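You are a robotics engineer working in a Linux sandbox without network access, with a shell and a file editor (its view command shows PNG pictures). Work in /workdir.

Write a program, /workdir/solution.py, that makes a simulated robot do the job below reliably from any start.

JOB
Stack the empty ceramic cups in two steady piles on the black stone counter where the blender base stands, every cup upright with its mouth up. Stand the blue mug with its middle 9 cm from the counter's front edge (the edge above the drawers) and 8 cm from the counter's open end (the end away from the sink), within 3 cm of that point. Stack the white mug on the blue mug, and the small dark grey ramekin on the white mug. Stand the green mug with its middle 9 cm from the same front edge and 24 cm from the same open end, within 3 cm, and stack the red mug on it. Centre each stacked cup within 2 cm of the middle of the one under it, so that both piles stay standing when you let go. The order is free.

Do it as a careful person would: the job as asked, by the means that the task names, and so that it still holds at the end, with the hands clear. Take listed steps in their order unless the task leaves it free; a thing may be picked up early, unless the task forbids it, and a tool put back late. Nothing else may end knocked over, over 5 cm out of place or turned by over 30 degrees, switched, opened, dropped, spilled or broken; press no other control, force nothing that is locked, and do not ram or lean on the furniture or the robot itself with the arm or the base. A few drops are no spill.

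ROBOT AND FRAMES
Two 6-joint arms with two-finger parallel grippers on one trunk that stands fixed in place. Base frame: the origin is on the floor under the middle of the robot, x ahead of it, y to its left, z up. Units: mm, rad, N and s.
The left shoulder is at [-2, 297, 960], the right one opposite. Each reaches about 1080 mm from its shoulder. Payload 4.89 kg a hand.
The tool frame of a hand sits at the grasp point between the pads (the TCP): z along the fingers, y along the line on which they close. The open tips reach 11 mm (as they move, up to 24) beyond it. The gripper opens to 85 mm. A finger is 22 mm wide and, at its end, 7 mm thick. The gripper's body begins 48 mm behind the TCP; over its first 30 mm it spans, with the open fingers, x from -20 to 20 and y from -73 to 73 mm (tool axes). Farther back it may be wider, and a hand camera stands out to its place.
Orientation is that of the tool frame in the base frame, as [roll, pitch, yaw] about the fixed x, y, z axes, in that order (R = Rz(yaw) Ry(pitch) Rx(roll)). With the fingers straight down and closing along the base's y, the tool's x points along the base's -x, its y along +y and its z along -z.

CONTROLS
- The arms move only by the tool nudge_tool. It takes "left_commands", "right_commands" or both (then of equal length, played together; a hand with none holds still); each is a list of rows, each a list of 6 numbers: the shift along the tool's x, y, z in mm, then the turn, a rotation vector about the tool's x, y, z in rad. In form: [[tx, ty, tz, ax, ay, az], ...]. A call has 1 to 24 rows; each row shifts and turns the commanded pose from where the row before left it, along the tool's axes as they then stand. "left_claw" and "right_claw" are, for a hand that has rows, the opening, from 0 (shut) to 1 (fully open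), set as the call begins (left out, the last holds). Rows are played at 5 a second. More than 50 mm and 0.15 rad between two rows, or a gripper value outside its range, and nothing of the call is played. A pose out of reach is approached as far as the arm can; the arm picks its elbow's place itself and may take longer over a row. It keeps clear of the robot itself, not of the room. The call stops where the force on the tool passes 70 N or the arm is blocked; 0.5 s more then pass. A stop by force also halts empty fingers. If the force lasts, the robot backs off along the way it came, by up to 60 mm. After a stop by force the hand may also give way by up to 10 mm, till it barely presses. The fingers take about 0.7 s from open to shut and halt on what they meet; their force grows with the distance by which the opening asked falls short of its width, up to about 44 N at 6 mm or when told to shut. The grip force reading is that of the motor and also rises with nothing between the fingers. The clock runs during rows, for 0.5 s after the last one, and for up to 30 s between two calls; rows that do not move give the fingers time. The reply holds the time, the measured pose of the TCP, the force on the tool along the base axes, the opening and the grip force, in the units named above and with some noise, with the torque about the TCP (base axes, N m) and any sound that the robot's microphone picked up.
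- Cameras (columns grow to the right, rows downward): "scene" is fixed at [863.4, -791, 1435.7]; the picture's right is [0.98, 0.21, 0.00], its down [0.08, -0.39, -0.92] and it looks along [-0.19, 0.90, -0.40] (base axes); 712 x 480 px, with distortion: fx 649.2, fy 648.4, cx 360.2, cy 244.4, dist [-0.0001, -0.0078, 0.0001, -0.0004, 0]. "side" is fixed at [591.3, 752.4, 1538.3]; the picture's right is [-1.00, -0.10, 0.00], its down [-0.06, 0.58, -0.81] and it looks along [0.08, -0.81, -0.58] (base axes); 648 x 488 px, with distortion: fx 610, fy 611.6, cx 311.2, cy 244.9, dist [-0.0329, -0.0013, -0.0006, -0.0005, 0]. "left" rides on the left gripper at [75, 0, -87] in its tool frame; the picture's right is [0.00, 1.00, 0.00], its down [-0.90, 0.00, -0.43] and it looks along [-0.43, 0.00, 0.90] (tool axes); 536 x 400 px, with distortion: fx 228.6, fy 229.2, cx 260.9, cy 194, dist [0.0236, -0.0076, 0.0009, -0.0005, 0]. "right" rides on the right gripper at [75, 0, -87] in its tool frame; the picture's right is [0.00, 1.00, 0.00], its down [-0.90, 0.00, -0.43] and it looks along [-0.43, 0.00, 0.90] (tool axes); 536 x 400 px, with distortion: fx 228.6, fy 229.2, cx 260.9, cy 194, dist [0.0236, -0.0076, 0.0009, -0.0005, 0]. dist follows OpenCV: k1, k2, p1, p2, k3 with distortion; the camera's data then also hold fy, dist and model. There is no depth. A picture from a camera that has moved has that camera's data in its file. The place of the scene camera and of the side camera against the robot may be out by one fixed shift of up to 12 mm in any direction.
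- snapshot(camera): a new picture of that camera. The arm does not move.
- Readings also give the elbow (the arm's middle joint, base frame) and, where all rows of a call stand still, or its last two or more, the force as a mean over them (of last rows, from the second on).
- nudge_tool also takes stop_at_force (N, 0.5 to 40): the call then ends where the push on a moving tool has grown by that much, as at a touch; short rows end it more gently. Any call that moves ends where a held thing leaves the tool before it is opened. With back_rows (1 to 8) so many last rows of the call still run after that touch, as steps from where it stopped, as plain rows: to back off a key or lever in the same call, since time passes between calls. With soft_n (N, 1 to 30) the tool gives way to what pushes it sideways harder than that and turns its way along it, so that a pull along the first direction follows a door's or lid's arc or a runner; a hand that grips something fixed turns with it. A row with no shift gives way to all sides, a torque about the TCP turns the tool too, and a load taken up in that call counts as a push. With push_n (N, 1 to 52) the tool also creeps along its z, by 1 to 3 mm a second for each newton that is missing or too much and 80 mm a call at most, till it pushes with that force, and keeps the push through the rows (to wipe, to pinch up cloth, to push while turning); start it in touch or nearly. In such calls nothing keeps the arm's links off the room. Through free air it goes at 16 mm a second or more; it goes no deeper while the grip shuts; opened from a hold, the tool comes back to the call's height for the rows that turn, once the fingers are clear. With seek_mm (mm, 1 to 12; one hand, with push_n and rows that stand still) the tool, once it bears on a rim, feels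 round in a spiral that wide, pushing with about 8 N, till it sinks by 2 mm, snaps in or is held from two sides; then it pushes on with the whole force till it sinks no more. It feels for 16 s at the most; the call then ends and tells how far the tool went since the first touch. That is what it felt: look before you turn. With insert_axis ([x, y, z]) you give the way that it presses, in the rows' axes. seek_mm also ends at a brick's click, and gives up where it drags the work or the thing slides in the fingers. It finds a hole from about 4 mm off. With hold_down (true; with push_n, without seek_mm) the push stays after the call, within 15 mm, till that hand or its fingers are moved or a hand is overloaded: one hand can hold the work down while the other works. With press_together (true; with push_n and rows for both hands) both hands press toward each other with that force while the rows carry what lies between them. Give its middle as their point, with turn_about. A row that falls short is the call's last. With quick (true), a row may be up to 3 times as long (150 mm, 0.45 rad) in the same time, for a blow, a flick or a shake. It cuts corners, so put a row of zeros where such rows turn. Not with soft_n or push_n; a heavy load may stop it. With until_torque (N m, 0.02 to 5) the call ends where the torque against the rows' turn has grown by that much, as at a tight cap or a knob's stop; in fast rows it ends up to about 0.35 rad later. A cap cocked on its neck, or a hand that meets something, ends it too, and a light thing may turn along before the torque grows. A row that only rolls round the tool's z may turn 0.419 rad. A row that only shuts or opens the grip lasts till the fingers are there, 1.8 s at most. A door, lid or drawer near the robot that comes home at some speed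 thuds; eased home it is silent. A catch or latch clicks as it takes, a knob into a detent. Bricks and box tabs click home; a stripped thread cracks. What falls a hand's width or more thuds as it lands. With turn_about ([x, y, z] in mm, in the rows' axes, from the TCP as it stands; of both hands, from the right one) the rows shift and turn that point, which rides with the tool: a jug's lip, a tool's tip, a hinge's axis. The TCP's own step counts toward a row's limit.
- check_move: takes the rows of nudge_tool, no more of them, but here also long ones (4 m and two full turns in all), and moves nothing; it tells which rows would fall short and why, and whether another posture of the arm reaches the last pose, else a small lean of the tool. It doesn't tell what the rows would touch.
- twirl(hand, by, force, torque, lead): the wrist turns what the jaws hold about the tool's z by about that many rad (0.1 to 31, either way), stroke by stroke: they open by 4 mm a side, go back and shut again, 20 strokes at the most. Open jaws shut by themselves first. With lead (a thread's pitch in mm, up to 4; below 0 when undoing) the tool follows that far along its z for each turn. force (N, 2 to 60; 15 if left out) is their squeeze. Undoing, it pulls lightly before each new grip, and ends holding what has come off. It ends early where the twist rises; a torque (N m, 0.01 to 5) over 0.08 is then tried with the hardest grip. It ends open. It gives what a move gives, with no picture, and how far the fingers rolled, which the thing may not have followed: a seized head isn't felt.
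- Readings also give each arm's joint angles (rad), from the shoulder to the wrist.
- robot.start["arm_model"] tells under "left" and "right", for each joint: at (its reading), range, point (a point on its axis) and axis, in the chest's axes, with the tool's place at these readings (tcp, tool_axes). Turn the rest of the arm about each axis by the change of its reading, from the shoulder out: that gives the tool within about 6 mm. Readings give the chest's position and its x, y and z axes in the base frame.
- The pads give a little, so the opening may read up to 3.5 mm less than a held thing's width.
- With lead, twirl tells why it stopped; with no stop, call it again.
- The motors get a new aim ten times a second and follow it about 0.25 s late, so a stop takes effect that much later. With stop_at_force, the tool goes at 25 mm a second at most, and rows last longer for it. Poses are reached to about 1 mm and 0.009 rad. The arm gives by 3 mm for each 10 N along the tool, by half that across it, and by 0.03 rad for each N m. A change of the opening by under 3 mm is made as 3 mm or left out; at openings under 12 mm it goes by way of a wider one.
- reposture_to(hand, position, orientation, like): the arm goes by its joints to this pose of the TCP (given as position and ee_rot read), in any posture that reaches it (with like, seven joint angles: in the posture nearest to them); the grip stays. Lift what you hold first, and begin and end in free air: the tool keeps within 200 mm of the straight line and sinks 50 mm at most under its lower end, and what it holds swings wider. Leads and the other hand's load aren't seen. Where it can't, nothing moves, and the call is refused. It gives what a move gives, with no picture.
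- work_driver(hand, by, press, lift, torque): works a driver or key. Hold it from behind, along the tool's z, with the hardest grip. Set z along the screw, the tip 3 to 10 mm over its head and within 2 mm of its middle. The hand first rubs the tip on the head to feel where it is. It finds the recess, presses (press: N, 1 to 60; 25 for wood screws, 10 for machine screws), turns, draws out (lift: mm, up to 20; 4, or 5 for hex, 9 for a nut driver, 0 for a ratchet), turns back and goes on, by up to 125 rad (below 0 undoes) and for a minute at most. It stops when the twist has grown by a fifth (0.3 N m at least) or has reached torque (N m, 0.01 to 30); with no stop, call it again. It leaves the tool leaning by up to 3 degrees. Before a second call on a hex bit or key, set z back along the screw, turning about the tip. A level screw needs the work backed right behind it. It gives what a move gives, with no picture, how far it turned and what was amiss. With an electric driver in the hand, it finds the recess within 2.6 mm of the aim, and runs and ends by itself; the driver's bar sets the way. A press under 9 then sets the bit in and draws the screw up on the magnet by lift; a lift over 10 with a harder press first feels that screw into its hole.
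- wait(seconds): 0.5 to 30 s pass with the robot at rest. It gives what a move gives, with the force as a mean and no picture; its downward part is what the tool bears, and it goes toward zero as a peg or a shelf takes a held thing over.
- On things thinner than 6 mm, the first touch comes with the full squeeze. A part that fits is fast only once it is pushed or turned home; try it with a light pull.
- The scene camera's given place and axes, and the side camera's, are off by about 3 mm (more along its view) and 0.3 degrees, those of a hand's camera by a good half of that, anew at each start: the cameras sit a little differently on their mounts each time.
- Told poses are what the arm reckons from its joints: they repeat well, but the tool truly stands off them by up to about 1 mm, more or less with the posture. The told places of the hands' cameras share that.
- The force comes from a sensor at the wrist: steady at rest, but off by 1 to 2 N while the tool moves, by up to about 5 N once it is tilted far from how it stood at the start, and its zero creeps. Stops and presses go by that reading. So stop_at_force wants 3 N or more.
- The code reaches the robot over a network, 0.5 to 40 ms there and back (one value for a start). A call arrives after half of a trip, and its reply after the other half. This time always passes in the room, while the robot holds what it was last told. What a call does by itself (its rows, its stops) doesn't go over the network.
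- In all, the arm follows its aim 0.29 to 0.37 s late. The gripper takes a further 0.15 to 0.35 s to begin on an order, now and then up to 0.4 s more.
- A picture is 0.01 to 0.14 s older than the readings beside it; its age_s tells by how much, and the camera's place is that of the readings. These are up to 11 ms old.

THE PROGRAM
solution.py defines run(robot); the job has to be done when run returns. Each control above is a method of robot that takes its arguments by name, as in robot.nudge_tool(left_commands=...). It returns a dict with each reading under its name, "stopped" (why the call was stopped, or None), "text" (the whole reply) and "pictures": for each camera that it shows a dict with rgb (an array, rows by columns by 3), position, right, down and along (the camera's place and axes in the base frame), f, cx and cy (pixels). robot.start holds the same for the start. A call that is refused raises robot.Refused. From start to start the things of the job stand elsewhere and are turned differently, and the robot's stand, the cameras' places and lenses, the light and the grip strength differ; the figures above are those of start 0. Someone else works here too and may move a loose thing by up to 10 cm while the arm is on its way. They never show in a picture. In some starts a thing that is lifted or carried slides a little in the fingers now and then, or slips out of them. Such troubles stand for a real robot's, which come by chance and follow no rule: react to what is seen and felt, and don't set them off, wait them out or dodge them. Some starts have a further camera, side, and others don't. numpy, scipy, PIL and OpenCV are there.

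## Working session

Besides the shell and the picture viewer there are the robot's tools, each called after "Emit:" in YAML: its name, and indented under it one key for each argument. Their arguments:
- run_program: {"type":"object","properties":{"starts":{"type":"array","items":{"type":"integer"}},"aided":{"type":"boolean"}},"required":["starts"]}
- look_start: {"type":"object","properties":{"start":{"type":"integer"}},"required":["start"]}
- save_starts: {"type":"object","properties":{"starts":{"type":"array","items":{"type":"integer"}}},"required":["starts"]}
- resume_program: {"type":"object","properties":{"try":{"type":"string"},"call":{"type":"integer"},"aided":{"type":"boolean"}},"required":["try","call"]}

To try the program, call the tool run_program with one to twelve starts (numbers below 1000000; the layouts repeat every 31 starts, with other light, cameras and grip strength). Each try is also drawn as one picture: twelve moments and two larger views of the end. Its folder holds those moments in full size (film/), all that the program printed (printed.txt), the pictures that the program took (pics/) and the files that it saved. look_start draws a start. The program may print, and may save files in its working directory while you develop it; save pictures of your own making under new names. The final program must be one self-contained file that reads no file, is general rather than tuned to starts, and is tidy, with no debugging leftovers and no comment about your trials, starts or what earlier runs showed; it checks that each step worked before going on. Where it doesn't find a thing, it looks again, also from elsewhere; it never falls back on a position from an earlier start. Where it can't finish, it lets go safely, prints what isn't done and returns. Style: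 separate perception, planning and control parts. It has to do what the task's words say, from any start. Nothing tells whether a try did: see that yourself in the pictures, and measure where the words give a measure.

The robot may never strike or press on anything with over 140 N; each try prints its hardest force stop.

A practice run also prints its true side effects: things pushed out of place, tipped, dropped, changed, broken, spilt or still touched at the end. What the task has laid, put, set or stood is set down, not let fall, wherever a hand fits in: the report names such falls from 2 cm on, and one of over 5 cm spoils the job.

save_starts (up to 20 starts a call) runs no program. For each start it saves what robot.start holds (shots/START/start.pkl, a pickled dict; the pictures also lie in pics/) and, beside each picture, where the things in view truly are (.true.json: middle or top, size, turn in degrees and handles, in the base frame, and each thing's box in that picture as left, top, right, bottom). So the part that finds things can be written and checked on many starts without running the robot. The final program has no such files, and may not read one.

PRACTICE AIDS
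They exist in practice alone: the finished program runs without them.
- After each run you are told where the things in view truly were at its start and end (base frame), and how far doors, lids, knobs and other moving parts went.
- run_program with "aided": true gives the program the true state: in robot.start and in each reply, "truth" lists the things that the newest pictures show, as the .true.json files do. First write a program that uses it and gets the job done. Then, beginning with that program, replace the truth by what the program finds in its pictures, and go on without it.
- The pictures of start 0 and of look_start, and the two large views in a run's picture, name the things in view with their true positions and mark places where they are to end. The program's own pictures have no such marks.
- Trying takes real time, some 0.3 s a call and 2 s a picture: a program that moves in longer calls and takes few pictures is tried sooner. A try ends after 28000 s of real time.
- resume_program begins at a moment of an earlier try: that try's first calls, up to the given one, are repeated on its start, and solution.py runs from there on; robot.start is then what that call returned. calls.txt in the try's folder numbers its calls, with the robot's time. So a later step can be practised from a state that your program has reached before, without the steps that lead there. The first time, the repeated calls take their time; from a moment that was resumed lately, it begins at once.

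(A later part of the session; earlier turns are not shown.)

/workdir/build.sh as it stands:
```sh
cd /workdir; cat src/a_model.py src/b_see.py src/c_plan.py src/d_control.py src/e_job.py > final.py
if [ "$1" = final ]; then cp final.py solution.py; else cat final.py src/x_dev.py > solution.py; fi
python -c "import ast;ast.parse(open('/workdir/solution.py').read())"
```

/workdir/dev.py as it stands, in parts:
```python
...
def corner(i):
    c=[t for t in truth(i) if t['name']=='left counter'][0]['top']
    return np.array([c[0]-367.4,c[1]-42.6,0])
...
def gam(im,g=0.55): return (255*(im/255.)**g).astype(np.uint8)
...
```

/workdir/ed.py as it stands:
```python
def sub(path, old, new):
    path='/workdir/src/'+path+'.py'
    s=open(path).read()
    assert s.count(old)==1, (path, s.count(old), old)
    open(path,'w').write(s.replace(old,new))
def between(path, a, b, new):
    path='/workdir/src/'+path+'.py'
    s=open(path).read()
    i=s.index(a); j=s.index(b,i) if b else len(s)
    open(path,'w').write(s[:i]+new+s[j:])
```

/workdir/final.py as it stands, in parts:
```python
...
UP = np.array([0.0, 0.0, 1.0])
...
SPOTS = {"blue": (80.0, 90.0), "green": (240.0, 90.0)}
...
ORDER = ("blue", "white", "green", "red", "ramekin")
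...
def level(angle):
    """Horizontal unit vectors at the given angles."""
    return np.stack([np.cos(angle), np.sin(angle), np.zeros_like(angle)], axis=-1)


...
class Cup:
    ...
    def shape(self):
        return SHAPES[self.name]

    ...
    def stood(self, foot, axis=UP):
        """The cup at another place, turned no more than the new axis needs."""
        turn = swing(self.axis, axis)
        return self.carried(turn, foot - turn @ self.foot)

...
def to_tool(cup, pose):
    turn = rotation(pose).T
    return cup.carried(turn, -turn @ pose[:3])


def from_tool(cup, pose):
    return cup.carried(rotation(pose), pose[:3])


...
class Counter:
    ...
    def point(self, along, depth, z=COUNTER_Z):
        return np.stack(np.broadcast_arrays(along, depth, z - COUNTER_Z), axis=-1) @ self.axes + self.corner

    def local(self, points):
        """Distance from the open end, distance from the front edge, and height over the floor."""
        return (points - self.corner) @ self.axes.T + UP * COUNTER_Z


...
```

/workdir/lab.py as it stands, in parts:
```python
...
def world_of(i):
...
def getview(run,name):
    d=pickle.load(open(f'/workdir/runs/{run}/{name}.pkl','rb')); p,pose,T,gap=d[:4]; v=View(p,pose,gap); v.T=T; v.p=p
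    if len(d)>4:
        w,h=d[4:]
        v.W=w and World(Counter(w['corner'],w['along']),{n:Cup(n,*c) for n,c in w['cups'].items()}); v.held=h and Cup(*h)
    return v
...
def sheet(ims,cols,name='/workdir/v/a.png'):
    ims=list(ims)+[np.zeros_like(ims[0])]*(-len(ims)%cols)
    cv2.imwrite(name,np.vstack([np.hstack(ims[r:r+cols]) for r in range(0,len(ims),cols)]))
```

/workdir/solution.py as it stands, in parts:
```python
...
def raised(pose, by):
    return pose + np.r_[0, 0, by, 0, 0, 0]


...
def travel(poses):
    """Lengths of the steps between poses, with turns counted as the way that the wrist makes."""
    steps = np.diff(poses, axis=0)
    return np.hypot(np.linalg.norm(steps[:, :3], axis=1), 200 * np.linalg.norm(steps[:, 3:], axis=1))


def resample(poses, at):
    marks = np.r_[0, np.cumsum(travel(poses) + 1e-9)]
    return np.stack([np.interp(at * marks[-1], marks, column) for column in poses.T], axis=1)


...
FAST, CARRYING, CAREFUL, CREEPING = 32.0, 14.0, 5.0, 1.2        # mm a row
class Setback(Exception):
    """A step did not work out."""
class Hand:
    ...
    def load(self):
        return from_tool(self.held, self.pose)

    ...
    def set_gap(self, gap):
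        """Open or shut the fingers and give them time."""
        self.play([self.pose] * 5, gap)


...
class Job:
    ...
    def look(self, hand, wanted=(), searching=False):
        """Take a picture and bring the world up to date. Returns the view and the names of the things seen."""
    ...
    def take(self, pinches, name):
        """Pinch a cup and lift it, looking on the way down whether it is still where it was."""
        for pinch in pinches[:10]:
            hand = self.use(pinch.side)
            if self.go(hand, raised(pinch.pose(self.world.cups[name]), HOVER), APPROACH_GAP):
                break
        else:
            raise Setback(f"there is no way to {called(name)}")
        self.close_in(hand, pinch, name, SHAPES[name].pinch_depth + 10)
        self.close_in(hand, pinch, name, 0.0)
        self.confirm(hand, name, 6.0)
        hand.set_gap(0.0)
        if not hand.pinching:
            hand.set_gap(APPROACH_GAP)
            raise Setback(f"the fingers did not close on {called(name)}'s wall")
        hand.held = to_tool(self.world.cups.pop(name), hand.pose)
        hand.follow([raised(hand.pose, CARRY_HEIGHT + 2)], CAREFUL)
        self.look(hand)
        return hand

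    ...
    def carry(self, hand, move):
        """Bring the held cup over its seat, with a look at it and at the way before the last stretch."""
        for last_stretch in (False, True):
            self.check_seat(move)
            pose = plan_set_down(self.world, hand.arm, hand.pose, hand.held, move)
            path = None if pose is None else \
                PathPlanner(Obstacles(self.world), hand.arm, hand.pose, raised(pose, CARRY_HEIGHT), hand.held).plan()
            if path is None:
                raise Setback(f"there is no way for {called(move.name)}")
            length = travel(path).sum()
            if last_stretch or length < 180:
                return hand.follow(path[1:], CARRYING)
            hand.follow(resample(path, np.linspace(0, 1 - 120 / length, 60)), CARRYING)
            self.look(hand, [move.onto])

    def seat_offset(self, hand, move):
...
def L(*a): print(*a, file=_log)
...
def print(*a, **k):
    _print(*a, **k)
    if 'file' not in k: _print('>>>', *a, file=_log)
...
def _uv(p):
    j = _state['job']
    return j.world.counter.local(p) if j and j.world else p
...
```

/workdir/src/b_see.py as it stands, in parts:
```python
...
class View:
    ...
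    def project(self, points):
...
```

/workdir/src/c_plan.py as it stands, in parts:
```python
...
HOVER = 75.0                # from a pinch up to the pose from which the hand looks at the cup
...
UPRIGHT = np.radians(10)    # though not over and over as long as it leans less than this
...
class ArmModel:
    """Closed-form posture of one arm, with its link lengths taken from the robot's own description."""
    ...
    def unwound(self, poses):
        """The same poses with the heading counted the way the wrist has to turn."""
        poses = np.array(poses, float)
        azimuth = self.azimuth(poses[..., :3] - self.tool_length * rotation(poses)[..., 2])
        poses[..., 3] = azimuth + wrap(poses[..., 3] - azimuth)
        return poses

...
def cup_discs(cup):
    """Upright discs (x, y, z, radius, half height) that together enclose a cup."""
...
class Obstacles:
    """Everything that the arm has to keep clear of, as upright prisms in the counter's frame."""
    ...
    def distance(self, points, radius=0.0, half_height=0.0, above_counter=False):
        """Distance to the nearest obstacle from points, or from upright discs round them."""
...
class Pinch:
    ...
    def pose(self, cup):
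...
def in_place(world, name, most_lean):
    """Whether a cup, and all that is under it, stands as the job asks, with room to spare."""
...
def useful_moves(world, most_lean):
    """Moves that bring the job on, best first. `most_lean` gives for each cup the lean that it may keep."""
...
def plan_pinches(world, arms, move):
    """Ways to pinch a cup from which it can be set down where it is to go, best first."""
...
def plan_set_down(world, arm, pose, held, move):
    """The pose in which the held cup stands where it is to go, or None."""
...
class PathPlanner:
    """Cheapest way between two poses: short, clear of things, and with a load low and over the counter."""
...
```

View /workdir/v/a.png

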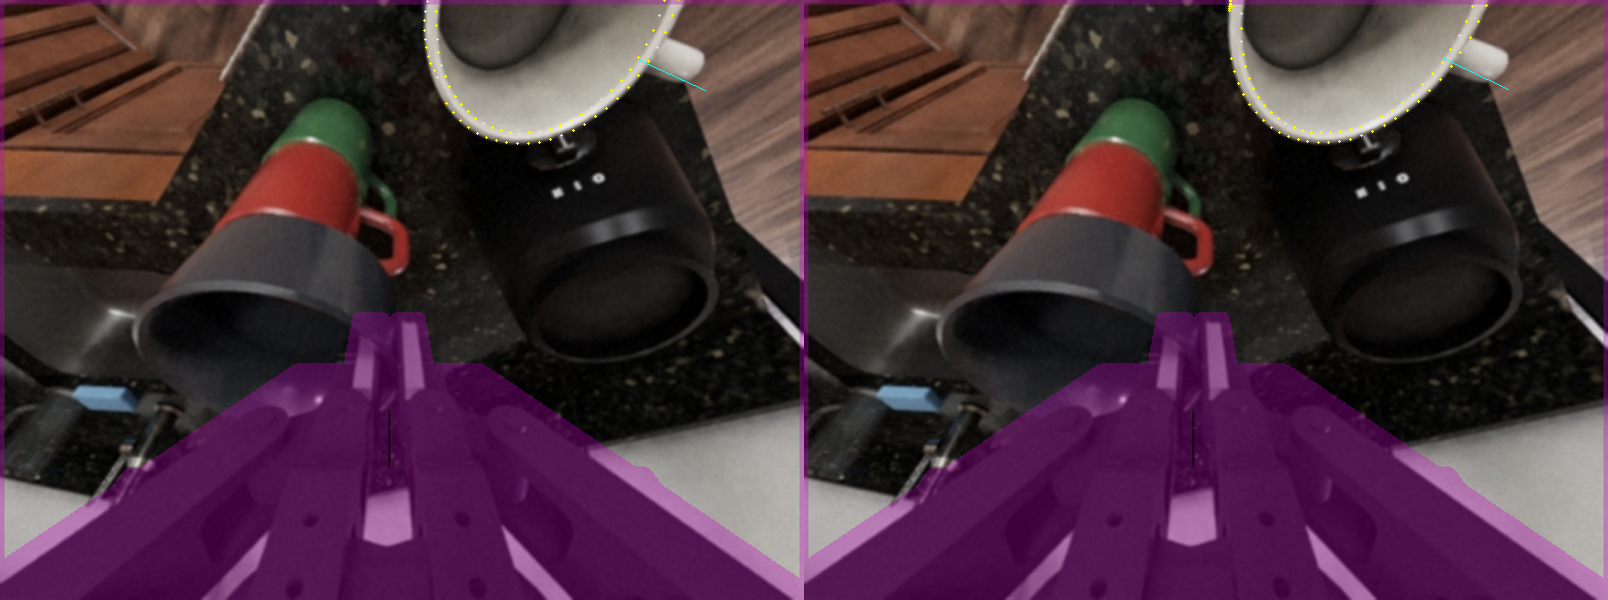

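```bash
cd /workdir && cat > e4.py <<'E'
from ed import *
sub('e_job','''            self.look(hand, [move.onto])
''','''            self.look(hand)
''')
E
python e4.py; sh build.sh; cat > src/x_test3.py <<'E'

# DEV: let go of each of some cups once on the way, to test the recovery
_drops = {"blue", "red", "ramekin"}
_follow = Hand.follow
def _dropping(self, path, step, gap=None):
    if self.held is not None and step == CARRYING and self.held.name in _drops:
        _drops.discard(self.held.name)
        p = np.vstack([self.pose, path]); n = travel(p).sum()
        _follow(self, resample(p, np.linspace(0, min(0.3, 60 / n), 10)), step)
        L("INJECTED DROP", self.held.name, _uv(self.load.foot))
        self.set_gap(30.0); _follow(self, [raised(self.pose, 25)], CAREFUL); self.set_gap(0.0)
        raise Setback("injected: the held thing left the tool")
    return _follow(self, path, step, gap)
Hand.follow = _dropping
E
cat src/x_test3.py >> solution.py
```

```text
(no output)
```

Emit:
run_program:
  starts: [33,35]
  aided: true

```text
start 33: the program ran to its end; ended at 429 s after 194 calls; force stops 0; side effects: none; picture: runs/011_start33/film.png
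truly, at the start (base frame, mm): mug middle [745.0, -16.0, 960.0], turned 135.0 degrees; left counter top [686.0, 78.0, 914.0], turned -45.0 degrees; mug middle [694.0, -153.0, 960.0], turned 135.0 degrees; ramekin middle [722.0, 331.0, 932.0], turned -175.0 degrees; mug middle [927.0, -35.0, 960.0], turned 113.0 degrees; mug middle [844.0, 82.0, 960.0], turned 135.0 degrees; blender dial middle [530.0, 116.0, 977.0], turned to 0.0 degrees (shut 0.0, open 100.0); blender base middle [608.0, 156.0, 995.0], turned -63.0 degrees
truly, at the end (base frame, mm): mug middle [453.0, 59.0, 960.0], turned 138.0 degrees; left counter top [686.0, 78.0, 914.0], turned -45.0 degrees; mug middle [453.0, 59.0, 1049.0], turned 137.0 degrees; ramekin middle [444.0, 48.0, 1113.0], turned -175.0 degrees; mug middle [571.0, -61.0, 960.0], turned 111.0 degrees; mug middle [568.0, -57.0, 1049.0], turned 128.0 degrees
truly, parts that move: blender dial turns from 0 (shut) to 100 (open) degrees: 0 at the start, 0 to 0 on the way, 0 at the end; corner chest top drawer slides from 0 (shut) to 420 (open) mm: 0 at the start, 0 to 0 on the way, 0 at the end; corner chest second drawer slides from 0 (shut) to 420 (open) mm: 0 at the start, 0 to 0 on the way, 0 at the end; right gym ring turns from -40 (shut) to 40 (open) degrees: 0 at the start, 0 to 0 on the way, 0 at the end
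Setback: injected: the held thing left the tool.
Setback: the white mug has been moved.
Setback: injected: the held thing left the tool.
Setback: injected: the held thing left the tool.
Done: both piles stand.

start 35: the program ran to its end; ended at 404 s after 178 calls; force stops 0; side effects: none; picture: runs/011_start35/film.png
truly, at the start (base frame, mm): mug middle [826.0, -37.0, 960.0], turned -111.0 degrees; left counter top [757.0, 78.0, 914.0], turned -45.0 degrees; mug middle [763.0, -177.0, 960.0], turned 135.0 degrees; ramekin middle [824.0, 369.0, 932.0], turned 16.0 degrees; mug middle [981.0, -84.0, 960.0], turned 33.0 degrees; mug middle [937.0, 82.0, 960.0], turned 135.0 degrees; blender dial middle [601.0, 116.0, 977.0], turned to 0.0 degrees (shut 0.0, open 100.0)
truly, at the end (base frame, mm): mug middle [518.0, 61.0, 960.0], turned 161.0 degrees; left counter top [757.0, 78.0, 914.0], turned -45.0 degrees; mug middle [523.0, 59.0, 1049.0], turned 137.0 degrees; ramekin middle [514.0, 47.0, 1113.0], turned 22.0 degrees; mug middle [639.0, -58.0, 960.0], turned 110.0 degrees; mug middle [635.0, -53.0, 1049.0], turned 130.0 degrees
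truly, parts that move: blender dial turns from 0 (shut) to 100 (open) degrees: 0 at the start, 0 to 0 on the way, 0 at the end; faucet spout turns from -70 (shut) to 70 (open) degrees: -42 at the start, -42 to -42 on the way, -42 at the end; corner chest top drawer slides from 0 (shut) to 420 (open) mm: 0 at the start, 0 to 0 on the way, 0 at the end; corner chest second drawer slides from 0 (shut) to 420 (open) mm: 0 at the start, 0 to 0 on the way, 0 at the end; right gym ring turns from -40 (shut) to 40 (open) degrees: 0 at the start, 0 to 0 on the way, 0 at the end
Setback: injected: the held thing left the tool.
Setback: there is less room at the blue mug than it seemed.
Setback: injected: the held thing left the tool.
Setback: injected: the held thing left the tool.
Done: both piles stand.
```

```bash
cd /workdir && sh build.sh && grep -c INJECTED solution.py; python -c "print([(s,s%31) for s in (1000,2001,3010,4003,5000,6020,7012,8011,9005,10013,11020,12001)])"
```

```text
0
[(1000, 8), (2001, 17), (3010, 3), (4003, 4), (5000, 9), (6020, 6), (7012, 6), (8011, 13), (9005, 15), (10013, 0), (11020, 15), (12001, 4)]
```

Emit:
run_program:
  starts: [1000,2001,3010,4003,5000,6020,7013,8011,9005,10013,11021,12007]

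```text
start 1000: the program ran to its end; ended at 318 s after 133 calls; force stops 0; side effects: none; picture: runs/012_start1000/film.png
truly, at the start (base frame, mm): mug middle [725.0, -7.0, 960.0], turned -101.0 degrees; left counter top [686.0, 78.0, 914.0], turned -45.0 degrees; mug middle [651.0, -171.0, 960.0], turned 135.0 degrees; ramekin middle [735.0, 322.0, 932.0], turned 142.0 degrees; mug middle [892.0, -68.0, 960.0], turned 1.0 degrees; mug middle [879.0, 104.0, 960.0], turned 135.0 degrees; blender dial middle [530.0, 116.0, 977.0], turned to 0.0 degrees (shut 0.0, open 100.0); blender base middle [608.0, 156.0, 995.0], turned -63.0 degrees
truly, at the end (base frame, mm): mug middle [448.0, 59.0, 960.0], turned 160.0 degrees; left counter top [686.0, 78.0, 914.0], turned -45.0 degrees; mug middle [454.0, 56.0, 1049.0], turned 133.0 degrees; ramekin middle [444.0, 44.0, 1113.0], turned 142.0 degrees; mug middle [571.0, -62.0, 960.0], turned 113.0 degrees; mug middle [568.0, -58.0, 1049.0], turned 134.0 degrees
truly, parts that move: blender dial turns from 0 (shut) to 100 (open) degrees: 0 at the start, 0 to 0 on the way, 0 at the end; corner chest top drawer slides from 0 (shut) to 420 (open) mm: 0 at the start, 0 to 0 on the way, 0 at the end; corner chest second drawer slides from 0 (shut) to 420 (open) mm: 0 at the start, 0 to 0 on the way, 0 at the end; right gym ring turns from -40 (shut) to 40 (open) degrees: 0 at the start, 0 to 0 on the way, 0 at the end
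Done: both piles stand.

start 2001: the program ran to its end; ended at 319 s after 142 calls; force stops 0; side effects: none; picture: runs/012_start2001/film.png
truly, at the start (base frame, mm): mug middle [745.0, -16.0, 960.0], turned 135.0 degrees; left counter top [686.0, 78.0, 914.0], turned -45.0 degrees; mug middle [686.0, -154.0, 960.0], turned 135.0 degrees; ramekin middle [735.0, 364.0, 932.0], turned -70.0 degrees; mug middle [895.0, -38.0, 960.0], turned -54.0 degrees; mug middle [831.0, 87.0, 960.0], turned 135.0 degrees; blender base middle [608.0, 156.0, 995.0], turned -63.0 degrees; blender dial middle [530.0, 116.0, 977.0], turned to 0.0 degrees (shut 0.0, open 100.0); blender base cord middle [877.0, 259.0, 1002.0]
truly, at the end (base frame, mm): mug middle [454.0, 58.0, 960.0], turned 136.0 degrees; left counter top [686.0, 78.0, 914.0], turned -45.0 degrees; mug middle [454.0, 58.0, 1048.0], turned 137.0 degrees; ramekin middle [445.0, 45.0, 1113.0], turned -67.0 degrees; mug middle [555.0, -56.0, 960.0], turned 168.0 degrees; mug middle [562.0, -58.0, 1049.0], turned 140.0 degrees
truly, parts that move: blender dial turns from 0 (shut) to 100 (open) degrees: 0 at the start, 0 to 0 on the way, 0 at the end; faucet spout turns from -70 (shut) to 70 (open) degrees: -42 at the start, -42 to -42 on the way, -42 at the end; corner chest top drawer slides from 0 (shut) to 420 (open) mm: 0 at the start, 0 to 0 on the way, 0 at the end; corner chest second drawer slides from 0 (shut) to 420 (open) mm: 0 at the start, 0 to 0 on the way, 0 at the end; right gym ring turns from -40 (shut) to 40 (open) degrees: 0 at the start, 0 to 0 on the way, 0 at the end
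Setback: the ramekin has been moved.
Done: both piles stand.

start 3010: the program ran to its end; ended at 350 s after 147 calls; force stops 0; side effects: none; picture: runs/012_start3010/film.png
truly, at the start (base frame, mm): mug middle [745.0, -16.0, 960.0], turned 135.0 degrees; left counter top [686.0, 78.0, 914.0], turned -45.0 degrees; mug middle [663.0, -160.0, 960.0], turned 135.0 degrees; ramekin middle [697.0, 330.0, 932.0], turned -113.0 degrees; mug middle [903.0, -36.0, 960.0], turned -58.0 degrees; mug middle [882.0, 123.0, 960.0], turned 135.0 degrees; blender dial middle [530.0, 116.0, 977.0], turned to 0.0 degrees (shut 0.0, open 100.0); blender base middle [608.0, 156.0, 995.0], turned -63.0 degrees
truly, at the end (base frame, mm): mug middle [455.0, 57.0, 960.0], turned 129.0 degrees; left counter top [686.0, 78.0, 914.0], turned -45.0 degrees; mug middle [455.0, 57.0, 1049.0], turned 130.0 degrees; ramekin middle [443.0, 46.0, 1113.0], turned -110.0 degrees; mug middle [575.0, -70.0, 960.0], turned 87.0 degrees; mug middle [570.0, -60.0, 1049.0], turned 130.0 degrees; blender dial middle [530.0, 116.0, 977.0], turned to 0.0 degrees (shut 0.0, open 100.0)
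truly, parts that move: blender dial turns from 0 (shut) to 100 (open) degrees: 0 at the start, 0 to 0 on the way, 0 at the end; corner chest top drawer slides from 0 (shut) to 420 (open) mm: 0 at the start, 0 to 0 on the way, 0 at the end; corner chest second drawer slides from 0 (shut) to 420 (open) mm: 0 at the start, 0 to 0 on the way, 0 at the end; faucet spout turns from -70 (shut) to 70 (open) degrees: -42 at the start, -42 to -42 on the way, -42 at the end; right gym ring turns from -40 (shut) to 40 (open) degrees: 0 at the start, 0 to 0 on the way, 0 at the end
Done: both piles stand.

start 4003: the program ran to its end; ended at 311 s after 130 calls; force stops 0; side effects: none; picture: runs/012_start4003/film.png
truly, at the start (base frame, mm): mug middle [825.0, -37.0, 960.0], turned -111.0 degrees; left counter top [757.0, 78.0, 914.0], turned -45.0 degrees; mug middle [763.0, -178.0, 960.0], turned 135.0 degrees; ramekin middle [824.0, 368.0, 932.0], turned 16.0 degrees; mug middle [980.0, -84.0, 960.0], turned 33.0 degrees; mug middle [937.0, 81.0, 960.0], turned 135.0 degrees; blender dial middle [601.0, 116.0, 977.0], turned to 0.0 degrees (shut 0.0, open 100.0); blender base middle [679.0, 156.0, 995.0], turned -63.0 degrees
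truly, at the end (base frame, mm): mug middle [518.0, 58.0, 960.0], turned 161.0 degrees; left counter top [757.0, 78.0, 914.0], turned -45.0 degrees; mug middle [523.0, 56.0, 1049.0], turned 138.0 degrees; ramekin middle [514.0, 44.0, 1113.0], turned 16.0 degrees; mug middle [640.0, -58.0, 960.0], turned 107.0 degrees; mug middle [635.0, -52.0, 1049.0], turned 138.0 degrees
truly, parts that move: blender dial turns from 0 (shut) to 100 (open) degrees: 0 at the start, 0 to 0 on the way, 0 at the end; faucet spout turns from -70 (shut) to 70 (open) degrees: -42 at the start, -42 to -42 on the way, -42 at the end; corner chest top drawer slides from 0 (shut) to 420 (open) mm: 0 at the start, 0 to 0 on the way, 0 at the end; corner chest second drawer slides from 0 (shut) to 420 (open) mm: 0 at the start, 0 to 0 on the way, 0 at the end; right gym ring turns from -40 (shut) to 40 (open) degrees: 0 at the start, 0 to 0 on the way, 0 at the end
Done: both piles stand.

start 5000: the program ran to its end; ended at 358 s after 151 calls; force stops 0; side effects: none; picture: runs/012_start5000/film.png
truly, at the start (base frame, mm): mug middle [815.0, -16.0, 960.0], turned 135.0 degrees; left counter top [757.0, 78.0, 914.0], turned -45.0 degrees; mug middle [749.0, -142.0, 960.0], turned 135.0 degrees; ramekin middle [747.0, 332.0, 932.0], turned -55.0 degrees; mug middle [983.0, -30.0, 960.0], turned 169.0 degrees; mug middle [931.0, 91.0, 960.0], turned 135.0 degrees; blender dial middle [601.0, 116.0, 977.0], turned to 0.0 degrees (shut 0.0, open 100.0)
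truly, at the end (base frame, mm): mug middle [525.0, 58.0, 960.0], turned 131.0 degrees; left counter top [757.0, 78.0, 914.0], turned -45.0 degrees; mug middle [524.0, 59.0, 1049.0], turned 136.0 degrees; ramekin middle [514.0, 48.0, 1113.0], turned -56.0 degrees; mug middle [633.0, -52.0, 960.0], turned 155.0 degrees; mug middle [638.0, -55.0, 1049.0], turned 135.0 degrees
truly, parts that move: blender dial turns from 0 (shut) to 100 (open) degrees: 0 at the start, 0 to 0 on the way, 0 at the end; faucet spout turns from -70 (shut) to 70 (open) degrees: -42 at the start, -42 to -42 on the way, -42 at the end; right gym ring turns from -40 (shut) to 40 (open) degrees: 0 at the start, 0 to 0 on the way, 0 at the end; corner chest top drawer slides from 0 (shut) to 420 (open) mm: 0 at the start, 0 to 0 on the way, 0 at the end; corner chest second drawer slides from 0 (shut) to 420 (open) mm: 0 at the start, 0 to 0 on the way, 0 at the end
Setback: the blue mug has been moved.
Done: both piles stand.

start 6020: the program ran to its end; ended at 333 s after 146 calls; force stops 0; side effects: none; picture: runs/012_start6020/film.png
truly, at the start (base frame, mm): mug middle [745.0, -16.0, 960.0], turned 135.0 degrees; left counter top [686.0, 78.0, 914.0], turned -45.0 degrees; mug middle [675.0, -144.0, 960.0], turned 135.0 degrees; ramekin middle [743.0, 388.0, 932.0], turned 152.0 degrees; mug middle [894.0, -56.0, 960.0], turned 56.0 degrees; mug middle [867.0, 105.0, 960.0], turned 135.0 degrees; blender base middle [608.0, 156.0, 995.0], turned -63.0 degrees; blender dial middle [530.0, 116.0, 977.0], turned to 0.0 degrees (shut 0.0, open 100.0); blender base cord middle [877.0, 259.0, 1002.0]
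truly, at the end (base frame, mm): mug middle [455.0, 57.0, 960.0], turned 136.0 degrees; left counter top [686.0, 78.0, 914.0], turned -45.0 degrees; mug middle [456.0, 56.0, 1049.0], turned 131.0 degrees; ramekin middle [446.0, 44.0, 1113.0], turned 152.0 degrees; mug middle [570.0, -61.0, 960.0], turned 116.0 degrees; mug middle [568.0, -58.0, 1049.0], turned 130.0 degrees
truly, parts that move: blender dial turns from 0 (shut) to 100 (open) degrees: 0 at the start, 0 to 0 on the way, 0 at the end; faucet spout turns from -70 (shut) to 70 (open) degrees: -42 at the start, -42 to -42 on the way, -42 at the end; corner chest top drawer slides from 0 (shut) to 420 (open) mm: 0 at the start, 0 to 0 on the way, 0 at the end; corner chest second drawer slides from 0 (shut) to 420 (open) mm: 0 at the start, 0 to 0 on the way, 0 at the end; right gym ring turns from -40 (shut) to 40 (open) degrees: 0 at the start, 0 to 0 on the way, 0 at the end
Setback: the blue mug has been moved.
Done: both piles stand.

start 7013: the program ran to its end; ended at 343 s after 146 calls; force stops 0; side effects: none; picture: runs/012_start7013/film.png
truly, at the start (base frame, mm): mug middle [797.0, 9.0, 960.0], turned 22.0 degrees; left counter top [721.0, 113.0, 914.0], turned -45.0 degrees; mug middle [702.0, -134.0, 960.0], turned 135.0 degrees; ramekin middle [759.0, 347.0, 932.0], turned 122.0 degrees; mug middle [950.0, -9.0, 960.0], turned 135.0 degrees; mug middle [914.0, 139.0, 960.0], turned 135.0 degrees; blender dial middle [566.0, 151.0, 977.0], turned to 0.0 degrees (shut 0.0, open 100.0); blender base middle [643.0, 191.0, 995.0], turned -63.0 degrees
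truly, at the end (base frame, mm): mug middle [486.0, 96.0, 960.0], turned 133.0 degrees; left counter top [721.0, 113.0, 914.0], turned -45.0 degrees; mug middle [485.0, 97.0, 1049.0], turned 138.0 degrees; ramekin middle [476.0, 86.0, 1113.0], turned 122.0 degrees; mug middle [603.0, -20.0, 960.0], turned 137.0 degrees; mug middle [604.0, -20.0, 1049.0], turned 132.0 degrees; blender dial middle [566.0, 151.0, 977.0], turned to 0.0 degrees (shut 0.0, open 100.0)
truly, parts that move: blender dial turns from 0 (shut) to 100 (open) degrees: 0 at the start, 0 to 0 on the way, 0 at the end; faucet spout turns from -70 (shut) to 70 (open) degrees: -42 at the start, -42 to -42 on the way, -42 at the end; corner chest top drawer slides from 0 (shut) to 420 (open) mm: 0 at the start, 0 to 0 on the way, 0 at the end; corner chest second drawer slides from 0 (shut) to 420 (open) mm: 0 at the start, 0 to 0 on the way, 0 at the end; right gym ring turns from -40 (shut) to 40 (open) degrees: 0 at the start, 0 to 0 on the way, 0 at the end
Done: both piles stand.

start 8011: the program ran to its end; ended at 305 s after 130 calls; force stops 0; side effects: none; picture: runs/012_start8011/film.png
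truly, at the start (base frame, mm): mug middle [714.0, -95.0, 960.0], turned -38.0 degrees; left counter top [651.0, 43.0, 914.0], turned -45.0 degrees; mug middle [632.0, -228.0, 960.0], turned 135.0 degrees; ramekin middle [701.0, 369.0, 932.0], turned 146.0 degrees; mug middle [879.0, -80.0, 960.0], turned 135.0 degrees; mug middle [818.0, 43.0, 960.0], turned 135.0 degrees; blender dial middle [495.0, 81.0, 977.0], turned to 0.0 degrees (shut 0.0, open 100.0); blender base middle [573.0, 120.0, 995.0], turned -63.0 degrees
truly, at the end (base frame, mm): mug middle [419.0, 23.0, 960.0], turned 130.0 degrees; left counter top [651.0, 43.0, 914.0], turned -45.0 degrees; mug middle [419.0, 23.0, 1049.0], turned 134.0 degrees; ramekin middle [408.0, 12.0, 1113.0], turned 143.0 degrees; mug middle [532.0, -92.0, 960.0], turned 130.0 degrees; mug middle [531.0, -91.0, 1049.0], turned 134.0 degrees
truly, parts that move: blender dial turns from 0 (shut) to 100 (open) degrees: 0 at the start, 0 to 0 on the way, 0 at the end; faucet spout turns from -70 (shut) to 70 (open) degrees: -42 at the start, -42 to -42 on the way, -42 at the end; corner chest top drawer slides from 0 (shut) to 420 (open) mm: 0 at the start, 0 to 0 on the way, 0 at the end; corner chest second drawer slides from 0 (shut) to 420 (open) mm: 0 at the start, 0 to 0 on the way, 0 at the end; right gym ring turns from -40 (shut) to 40 (open) degrees: 0 at the start, 0 to 0 on the way, 0 at the end
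Done: both piles stand.

start 9005: the program ran to its end; ended at 312 s after 137 calls; force stops 0; side effects: none; picture: runs/012_start9005/film.png
truly, at the start (base frame, mm): mug middle [745.0, -16.0, 960.0], turned 135.0 degrees; mug middle [654.0, -176.0, 960.0], turned 135.0 degrees; ramekin middle [701.0, 360.0, 932.0], turned 75.0 degrees; mug middle [914.0, -44.0, 960.0], turned 135.0 degrees; mug middle [860.0, 86.0, 960.0], turned 135.0 degrees; blender dial middle [530.0, 116.0, 977.0], turned to 0.0 degrees (shut 0.0, open 100.0); blender base middle [608.0, 156.0, 995.0], turned -63.0 degrees
truly, at the end (base frame, mm): mug middle [453.0, 62.0, 960.0], turned 136.0 degrees; left counter top [686.0, 78.0, 914.0], turned -45.0 degrees; mug middle [453.0, 62.0, 1049.0], turned 135.0 degrees; ramekin middle [444.0, 51.0, 1113.0], turned 76.0 degrees; mug middle [568.0, -54.0, 960.0], turned 134.0 degrees; mug middle [567.0, -53.0, 1049.0], turned 136.0 degrees
truly, parts that move: blender dial turns from 0 (shut) to 100 (open) degrees: 0 at the start, 0 to 0 on the way, 0 at the end; right gym ring turns from -40 (shut) to 40 (open) degrees: 0 at the start, 0 to 0 on the way, 0 at the end; faucet spout turns from -70 (shut) to 70 (open) degrees: -42 at the start, -42 to -42 on the way, -42 at the end; corner chest top drawer slides from 0 (shut) to 420 (open) mm: 0 at the start, 0 to 0 on the way, 0 at the end; corner chest second drawer slides from 0 (shut) to 420 (open) mm: 0 at the start, 0 to 0 on the way, 0 at the end
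Setback: the blue mug has been moved.
Done: both piles stand.

start 10013: the program ran to its end; ended at 301 s after 133 calls; force stops 0; side effects: none; picture: runs/012_start10013/film.png
truly, at the start (base frame, mm): mug middle [784.0, -40.0, 960.0], turned -171.0 degrees; left counter top [721.0, 43.0, 914.0], turned -45.0 degrees; mug middle [726.0, -203.0, 960.0], turned 135.0 degrees; ramekin middle [739.0, 258.0, 932.0], turned -42.0 degrees; mug middle [967.0, -96.0, 960.0], turned 57.0 degrees; mug middle [914.0, 69.0, 960.0], turned 135.0 degrees; blender dial middle [566.0, 81.0, 977.0], turned to 0.0 degrees (shut 0.0, open 100.0); blender base middle [643.0, 120.0, 995.0], turned -63.0 degrees
truly, at the end (base frame, mm): mug middle [480.0, 28.0, 960.0], turned 165.0 degrees; left counter top [721.0, 43.0, 914.0], turned -45.0 degrees; mug middle [487.0, 25.0, 1049.0], turned 136.0 degrees; ramekin middle [479.0, 14.0, 1113.0], turned -42.0 degrees; mug middle [605.0, -99.0, 960.0], turned 87.0 degrees; mug middle [599.0, -88.0, 1049.0], turned 135.0 degrees
truly, parts that move: blender dial turns from 0 (shut) to 100 (open) degrees: 0 at the start, 0 to 0 on the way, 0 at the end; faucet spout turns from -70 (shut) to 70 (open) degrees: -42 at the start, -42 to -42 on the way, -42 at the end; corner chest top drawer slides from 0 (shut) to 420 (open) mm: 0 at the start, 0 to 0 on the way, 0 at the end; corner chest second drawer slides from 0 (shut) to 420 (open) mm: 0 at the start, 0 to 0 on the way, 0 at the end; right gym ring turns from -40 (shut) to 40 (open) degrees: 0 at the start, 0 to 0 on the way, 0 at the end
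Done: both piles stand.

start 11021: the program ran to its end; ended at 356 s after 149 calls; force stops 0; side effects: none; picture: runs/012_start11021/film.png
truly, at the start (base frame, mm): mug middle [794.0, -29.0, 960.0], turned -20.0 degrees; mug middle [745.0, -172.0, 960.0], turned 135.0 degrees; ramekin middle [815.0, 391.0, 932.0], turned 18.0 degrees; mug middle [985.0, -45.0, 960.0], turned 135.0 degrees; mug middle [930.0, 61.0, 960.0], turned 135.0 degrees; blender dial middle [601.0, 116.0, 977.0], turned to 0.0 degrees (shut 0.0, open 100.0); blender base middle [679.0, 156.0, 995.0], turned -63.0 degrees
truly, at the end (base frame, mm): mug middle [523.0, 55.0, 960.0], turned 122.0 degrees; left counter top [757.0, 78.0, 914.0], turned -45.0 degrees; mug middle [520.0, 58.0, 1049.0], turned 136.0 degrees; ramekin middle [511.0, 45.0, 1113.0], turned 15.0 degrees; mug middle [638.0, -56.0, 960.0], turned 132.0 degrees; mug middle [638.0, -55.0, 1049.0], turned 134.0 degrees
truly, parts that move: blender dial turns from 0 (shut) to 100 (open) degrees: 0 at the start, 0 to 0 on the way, 0 at the end; faucet spout turns from -70 (shut) to 70 (open) degrees: -42 at the start, -42 to -42 on the way, -42 at the end; corner chest top drawer slides from 0 (shut) to 420 (open) mm: 0 at the start, 0 to 0 on the way, 0 at the end; corner chest second drawer slides from 0 (shut) to 420 (open) mm: 0 at the start, 0 to 0 on the way, 0 at the end; right gym ring turns from -40 (shut) to 40 (open) degrees: 0 at the start, 0 to 0 on the way, 0 at the end
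Setback: the blue mug has been moved.
Done: both piles stand.

start 12007: the program ran to its end; ended at 333 s after 140 calls; force stops 0; side effects: none; picture: runs/012_start12007/film.png
truly, at the start (base frame, mm): mug middle [752.0, 5.0, 960.0], turned -18.0 degrees; mug middle [685.0, -135.0, 960.0], turned 135.0 degrees; ramekin middle [793.0, 413.0, 932.0], turned 50.0 degrees; mug middle [950.0, -9.0, 960.0], turned 135.0 degrees; mug middle [888.0, 133.0, 960.0], turned 135.0 degrees; blender dial middle [566.0, 151.0, 977.0], turned to 0.0 degrees (shut 0.0, open 100.0); blender base middle [643.0, 191.0, 995.0], turned -63.0 degrees
truly, at the end (base frame, mm): mug middle [487.0, 95.0, 960.0], turned 140.0 degrees; left counter top [721.0, 113.0, 914.0], turned -45.0 degrees; mug middle [488.0, 94.0, 1049.0], turned 134.0 degrees; ramekin middle [479.0, 83.0, 1113.0], turned 50.0 degrees; mug middle [601.0, -21.0, 960.0], turned 132.0 degrees; mug middle [601.0, -21.0, 1049.0], turned 132.0 degrees; blender dial middle [566.0, 151.0, 977.0], turned to 0.0 degrees (shut 0.0, open 100.0)
truly, parts that move: blender dial turns from 0 (shut) to 100 (open) degrees: 0 at the start, 0 to 0 on the way, 0 at the end; faucet spout turns from -70 (shut) to 70 (open) degrees: -42 at the start, -42 to -42 on the way, -42 at the end; corner chest top drawer slides from 0 (shut) to 420 (open) mm: 0 at the start, 0 to 0 on the way, 0 at the end; corner chest second drawer slides from 0 (shut) to 420 (open) mm: 0 at the start, 0 to 0 on the way, 0 at the end; right gym ring turns from -40 (shut) to 40 (open) degrees: 0 at the start, 0 to 0 on the way, 0 at the end
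Done: both piles stand.
```

```bash
cd /workdir && python summ.py 'runs/012_*' | grep -v "Done\|puts \['blue', 'white', 'green', 'red', 'ramekin'\] touches 5"; cat summ.py; ls runs/012_start1000 | grep -v pkl
```

```text
== runs/012_start1000
== runs/012_start2001
   v10 held     blue    0.39 (0.91 0.58 0.98) ok [196.5  85.9 935.1] lean 4.3 h1 moved [-5.1  0.3  1.7]
   v11 held     blue    0.38 (0.92 0.57 0.98) ok [ 80.2  95.  935.1] lean 4.2 h1 moved [-4.2  0.   2.5]
   v19 held     white   0.38 (0.91 0.58 0.99) ok [ 182.2   73.5 1033.2] lean 4.0 h1 moved [-5.1  0.2  1.8]
   v23 sideways force [3.4, 0.3, -0.1]
   v25 sideways force [3.6, 0.3, 0.0]
   v41 >>> Setback: the ramekin has been moved.
   v46 held     ramekin 0.26 (0.69 0.58 0.95) ok [ 198.6  100.5 1141.9] lean 11.5 h0 moved [-6.9 -1.3  7.5]
   v51 PUT ramekin [  84.1   88.3 1095. ] lean 3.9
== runs/012_start3010
   v10 held     blue    0.38 (0.94 0.55 0.97) ok [342.6 246.6 939.4] lean 0.6 h1 moved [-4.  -3.7  1.4]
   v27 held     green   0.28 (0.72 0.59 0.98) ok [470.6 378.2 928.3] lean 2.6 h1 moved [-4.3 -1.7 15. ]
   v29 held     green   0.26 (0.69 0.61 0.78) ok [235.9  85.3 935.6] lean 4.4 h1 moved [-4.4  0.4  3.2]
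== runs/012_start4003
== runs/012_start5000
   v10 >>> Setback: the blue mug has been moved.
== runs/012_start6020
   v9 >>> Setback: the blue mug has been moved.
== runs/012_start7013
   views 53 puts ['blue', 'white', 'green', 'red', 'ramekin'] touches 6
== runs/012_start8011
   v13 held     blue    0.26 (0.72 0.55 0.82) ok [ 73.1  89.  935.5] lean 4.2 h1 moved [-6.1 -0.4  3.2]
== runs/012_start9005
   v8 >>> Setback: the blue mug has been moved.
== runs/012_start10013
   v29 sideways force [3.7, -1.1, -4.8]
   v30 sideways force [3.6, -1.8, -4.4]
   v31 sideways force [3.4, -1.0, -2.5]
   v44 held     ramekin 0.26 (0.70 0.59 0.87) ok [ 194.5   91.2 1139.4] lean 3.4 h0 moved [-0.1 -1.2  6.2]
   v46 held     ramekin 0.27 (0.74 0.56 0.99) ok [  73.    90.4 1097.9] lean 2.4 h0 moved [-0.1  0.3 -4.9]
   views 50 puts ['blue', 'white', 'green', 'red', 'ramekin'] touches 6
== runs/012_start11021
   v10 >>> Setback: the blue mug has been moved.
== runs/012_start12007
import sys,re,glob
for d in sorted(glob.glob(sys.argv[1]),key=lambda s:(s.split('_start')[0],int(s.split('start')[-1]))):
    print('==',d); last=''
    for l in open(d+'/log.txt'):
        if l.startswith('  view'):
            last=l.split()[1]
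            F=[float(x) for x in re.search(r'F \[(.*)\]',l)[1].split()]
            if max(abs(F[0]),abs(F[1]))>3.2: print('   v'+last,'sideways force',F)
        m=re.search(r'held\s+(\w+).*moved \[(.*)\]',l)
        if m:
            mv=[float(x) for x in m[2].split()]
            if max(abs(mv[0]),abs(mv[2]))>3.5 or abs(mv[1])>6.5 or '--' in l: print('   v'+last,l.strip()[:150])
        if l.startswith('>>>'): print('   v'+last,l.strip()[:200])
        if l.startswith('PUT') and float(l.split()[-1])>2.5: print('   v'+last,l.strip())
    print('   views',last,'puts',[l.split()[1] for l in open(d+'/log.txt') if l.startswith('PUT')],'touches',sum('as much as was asked' in l for l in open(d+'/log.txt')))
calls.txt
film
film.png
log.txt
pics
printed.txt
solution.py
```

View /workdir/runs/012_start2001/film.png

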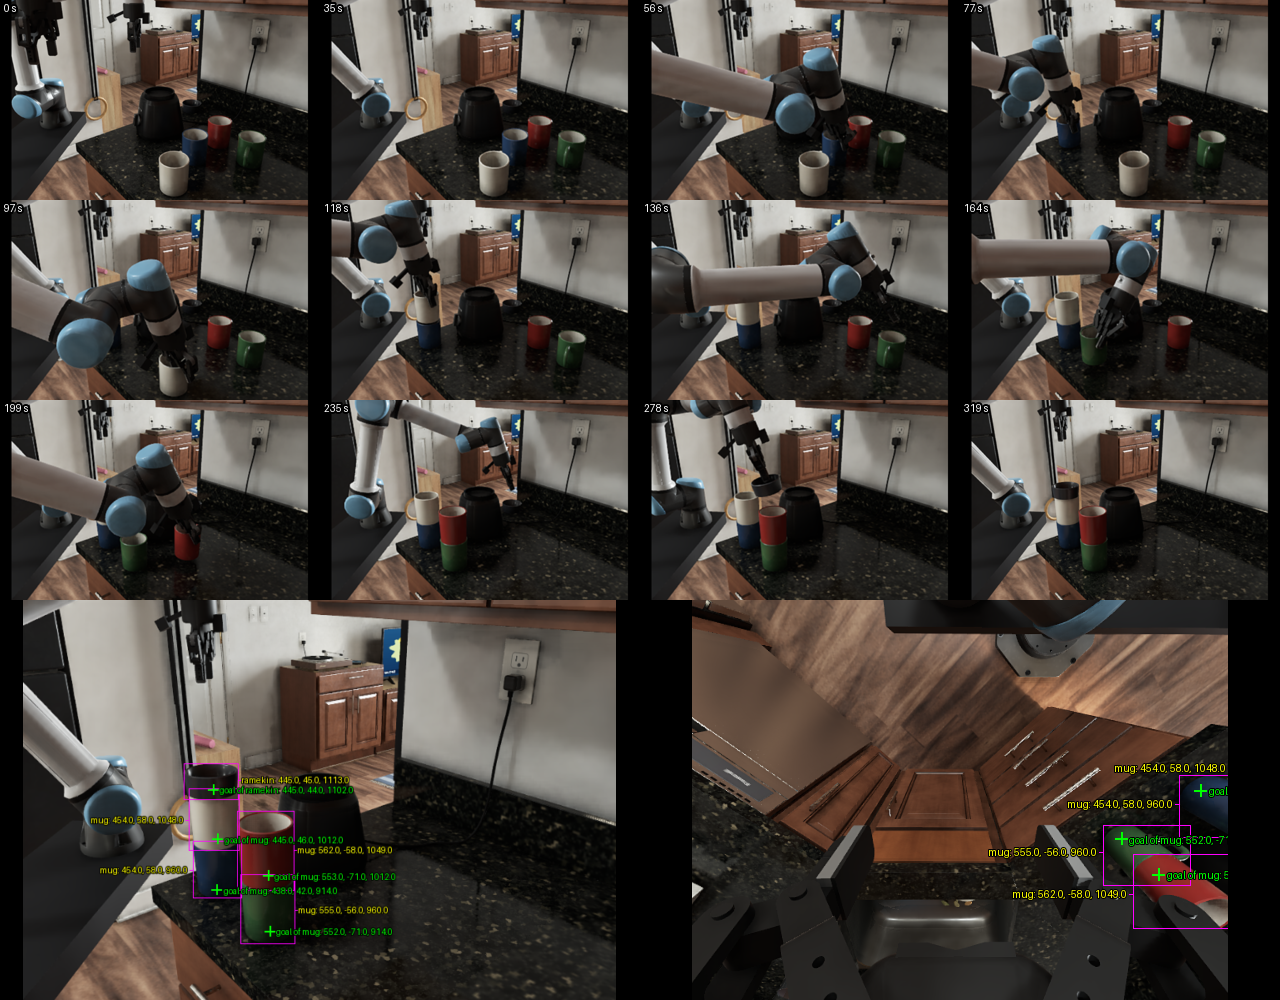

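```bash
cd /workdir && grep -n "def corner" -A6 dev.py; cat > t23.py <<'E'
exec(open('lab.py').read())
import glob
R=[]
for d in sorted(glob.glob('runs/0[01][0279]_*')):
    s=int(d.split('start')[-1]); i=s%31
    try: w=pickle.load(open(d+'/v006.pkl','rb'))[4]
    except Exception: continue
    T=Counter(corner(i)+UP*914,U); C=Counter(w['corner'],w['along'])
    R.append(np.r_[T.local(C.point(80,90))[:2]-[80,90],T.local(C.point(240,90))[:2]-[240,90]])
R=np.array(R); print(len(R),R.mean(0),R.std(0),R.min(0),R.max(0))
print(Counter(corner(17)+UP*914,U).point(80,90),Counter(corner(17)+UP*914,U).point(240,90))
E
python t23.py
```

```text
10:def corner(i):
11-    c=[t for t in truth(i) if t['name']=='left counter'][0]['top']
12-    return np.array([c[0]-367.4,c[1]-42.6,0])
13-def K(p): return np.array([[p['f'],0,p['cx']],[0,p['fy'],p['cy']],[0,0,1]])
14-def Rc(p): return np.array([p['right'],p['down'],p['along']],float)
15-def ray(p,px):
16-    n=cv2.undistortPoints(np.array(px,float).reshape(-1,1,2),K(p),np.array(p['dist'],float)).reshape(-1,2)
34 [1.65 5.79 1.65 5.96] [1.92 1.63 1.92 1.67] [-2.17  1.46 -2.17  1.6 ] [5.09 9.49 5.09 9.59]
[438.81  42.47 914.  ] [551.95 -70.67 914.  ]
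```

```bash
cd /workdir && cat > t24.py <<'E'
exec(open('lab.py').read())
ims=[]
for run,s in (('012_start2001',2001),('012_start9005',9005)):
    v=getview(run,'v003'); w=getview(run,'v006').W; T=Counter(corner(s%31)+UP*914,U)
    im=cv2.resize(gam(v.p['rgb'][:,:,::-1].astype(float),0.6).astype(np.uint8),None,fx=3,fy=3,interpolation=cv2.INTER_CUBIC)
    for C,col in ((T,(0,255,0)),(w.counter,(0,0,255))):
        for P in (C.point(np.arange(0,400,10.),0),C.point(0,np.arange(0,400,10.))):
            for q in (v.project(P)+.5)*3-.5: cv2.circle(im,tuple(np.round(q).astype(int)),1,col,-1)
    q=(v.project(T.point(0,0))*3).astype(int); print(q)
    x0=max(0,min(q[0]-650,im.shape[1]-800)); y0=max(0,q[1]-100); ims.append(im[y0:y0+450,x0:x0+800])
sheet(ims,2)
E
python t24.py
```

```text
[1182  170]
[1162  190]
```

View /workdir/v/a.png

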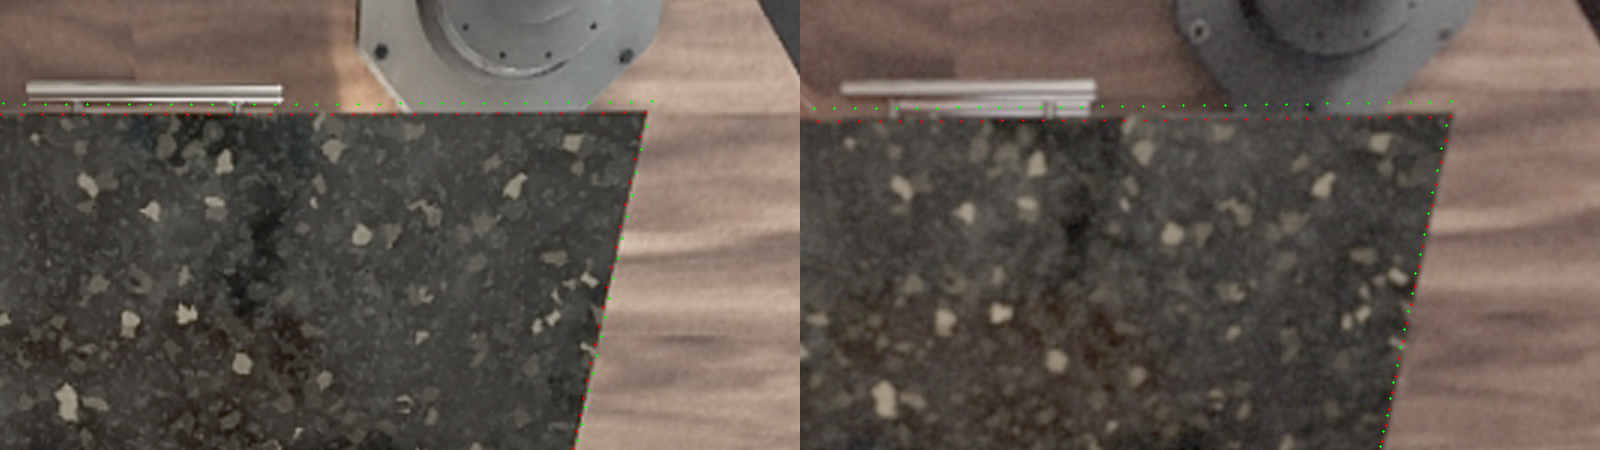

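```bash
cd /workdir && cat > t25.py <<'E'
exec(open('lab.py').read())
from multiprocessing import Pool
def one(k):
    rng=np.random.default_rng(k); i=k%20
    S=load(i); arms={s:ArmModel(S,s) for s in ('left','right')}; W=world_of(i)
    victim=rng.choice(['green','red','ramekin','ramekin','blue','white']); moved=False; log=[]; at=None
    for _ in range(14):
        ml={n:UPRIGHT for n in ORDER}
        plan=None
        for m in useful_moves(W,ml):
            P=plan_pinches(W,arms,m)
            if P: plan=m,P; break
        if plan is None: break
        m,P=plan; n=m.name
        if n==victim and not moved:
            moved=True
            for _ in range(100):
                c=W.cups[n]; c2=c.stood(c.foot+level(np.array(rng.uniform(0,6.283)))*rng.uniform(60,100))
                uv=W.counter.local(c2.foot); D=np.array(cup_discs(c2))
                if uv[0]>45 and 45<uv[1]<555 and (uv[0]<484 or uv[0]<560 and uv[1]>560) and Obstacles(W,without=[n]).distance(D[:,:3],D[:,3],D[:,4],above_counter=True).min()>5: W.cups[n]=c2; at=uv[:2].round(); break
            continue
        p=P[0]; arm=arms[p.side]; pose=arm.unwound(p.pose(W.cups[n]))
        rest=np.array([330.0, 430.0*(1 if p.side=='left' else -1), 1230.0, 0,0,0])
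        if PathPlanner(Obstacles(W),arm,rest,raised(pose,HOVER)).plan() is None: log.append(n+' no approach')
        held=to_tool(W.cups.pop(n),pose); d=plan_set_down(W,arm,pose,held,m)
        if d is None: log.append(n+' no setdown'); break
        if PathPlanner(Obstacles(W),arm,raised(pose,24),raised(d,22),held).plan() is None: log.append(n+' no path')
        W.cups[n]=from_tool(held,d)
        if m.onto is None and n not in SPOTS: log.append(n+' aside')
    undone=[n for n in ORDER if not in_place(W,n,UPRIGHT)]
    return k,i,str(victim),at,undone,log
R=Pool(2).map(one,range(160))
for r in R:
    if r[4] or r[5]: print(r)
print(len(R),sum(bool(r[4]) for r in R))
E
time timeout 570 python t25.py
```

```text
(41, 1, 'ramekin', array([162., 444.]), [], ['ramekin no path'])
(87, 7, 'ramekin', array([147., 446.]), [], ['ramekin no path'])
(109, 9, 'ramekin', array([130., 444.]), [], ['ramekin no path'])
160 0
real	6m12.545s
user	11m22.535s
sys	0m7.588s
```

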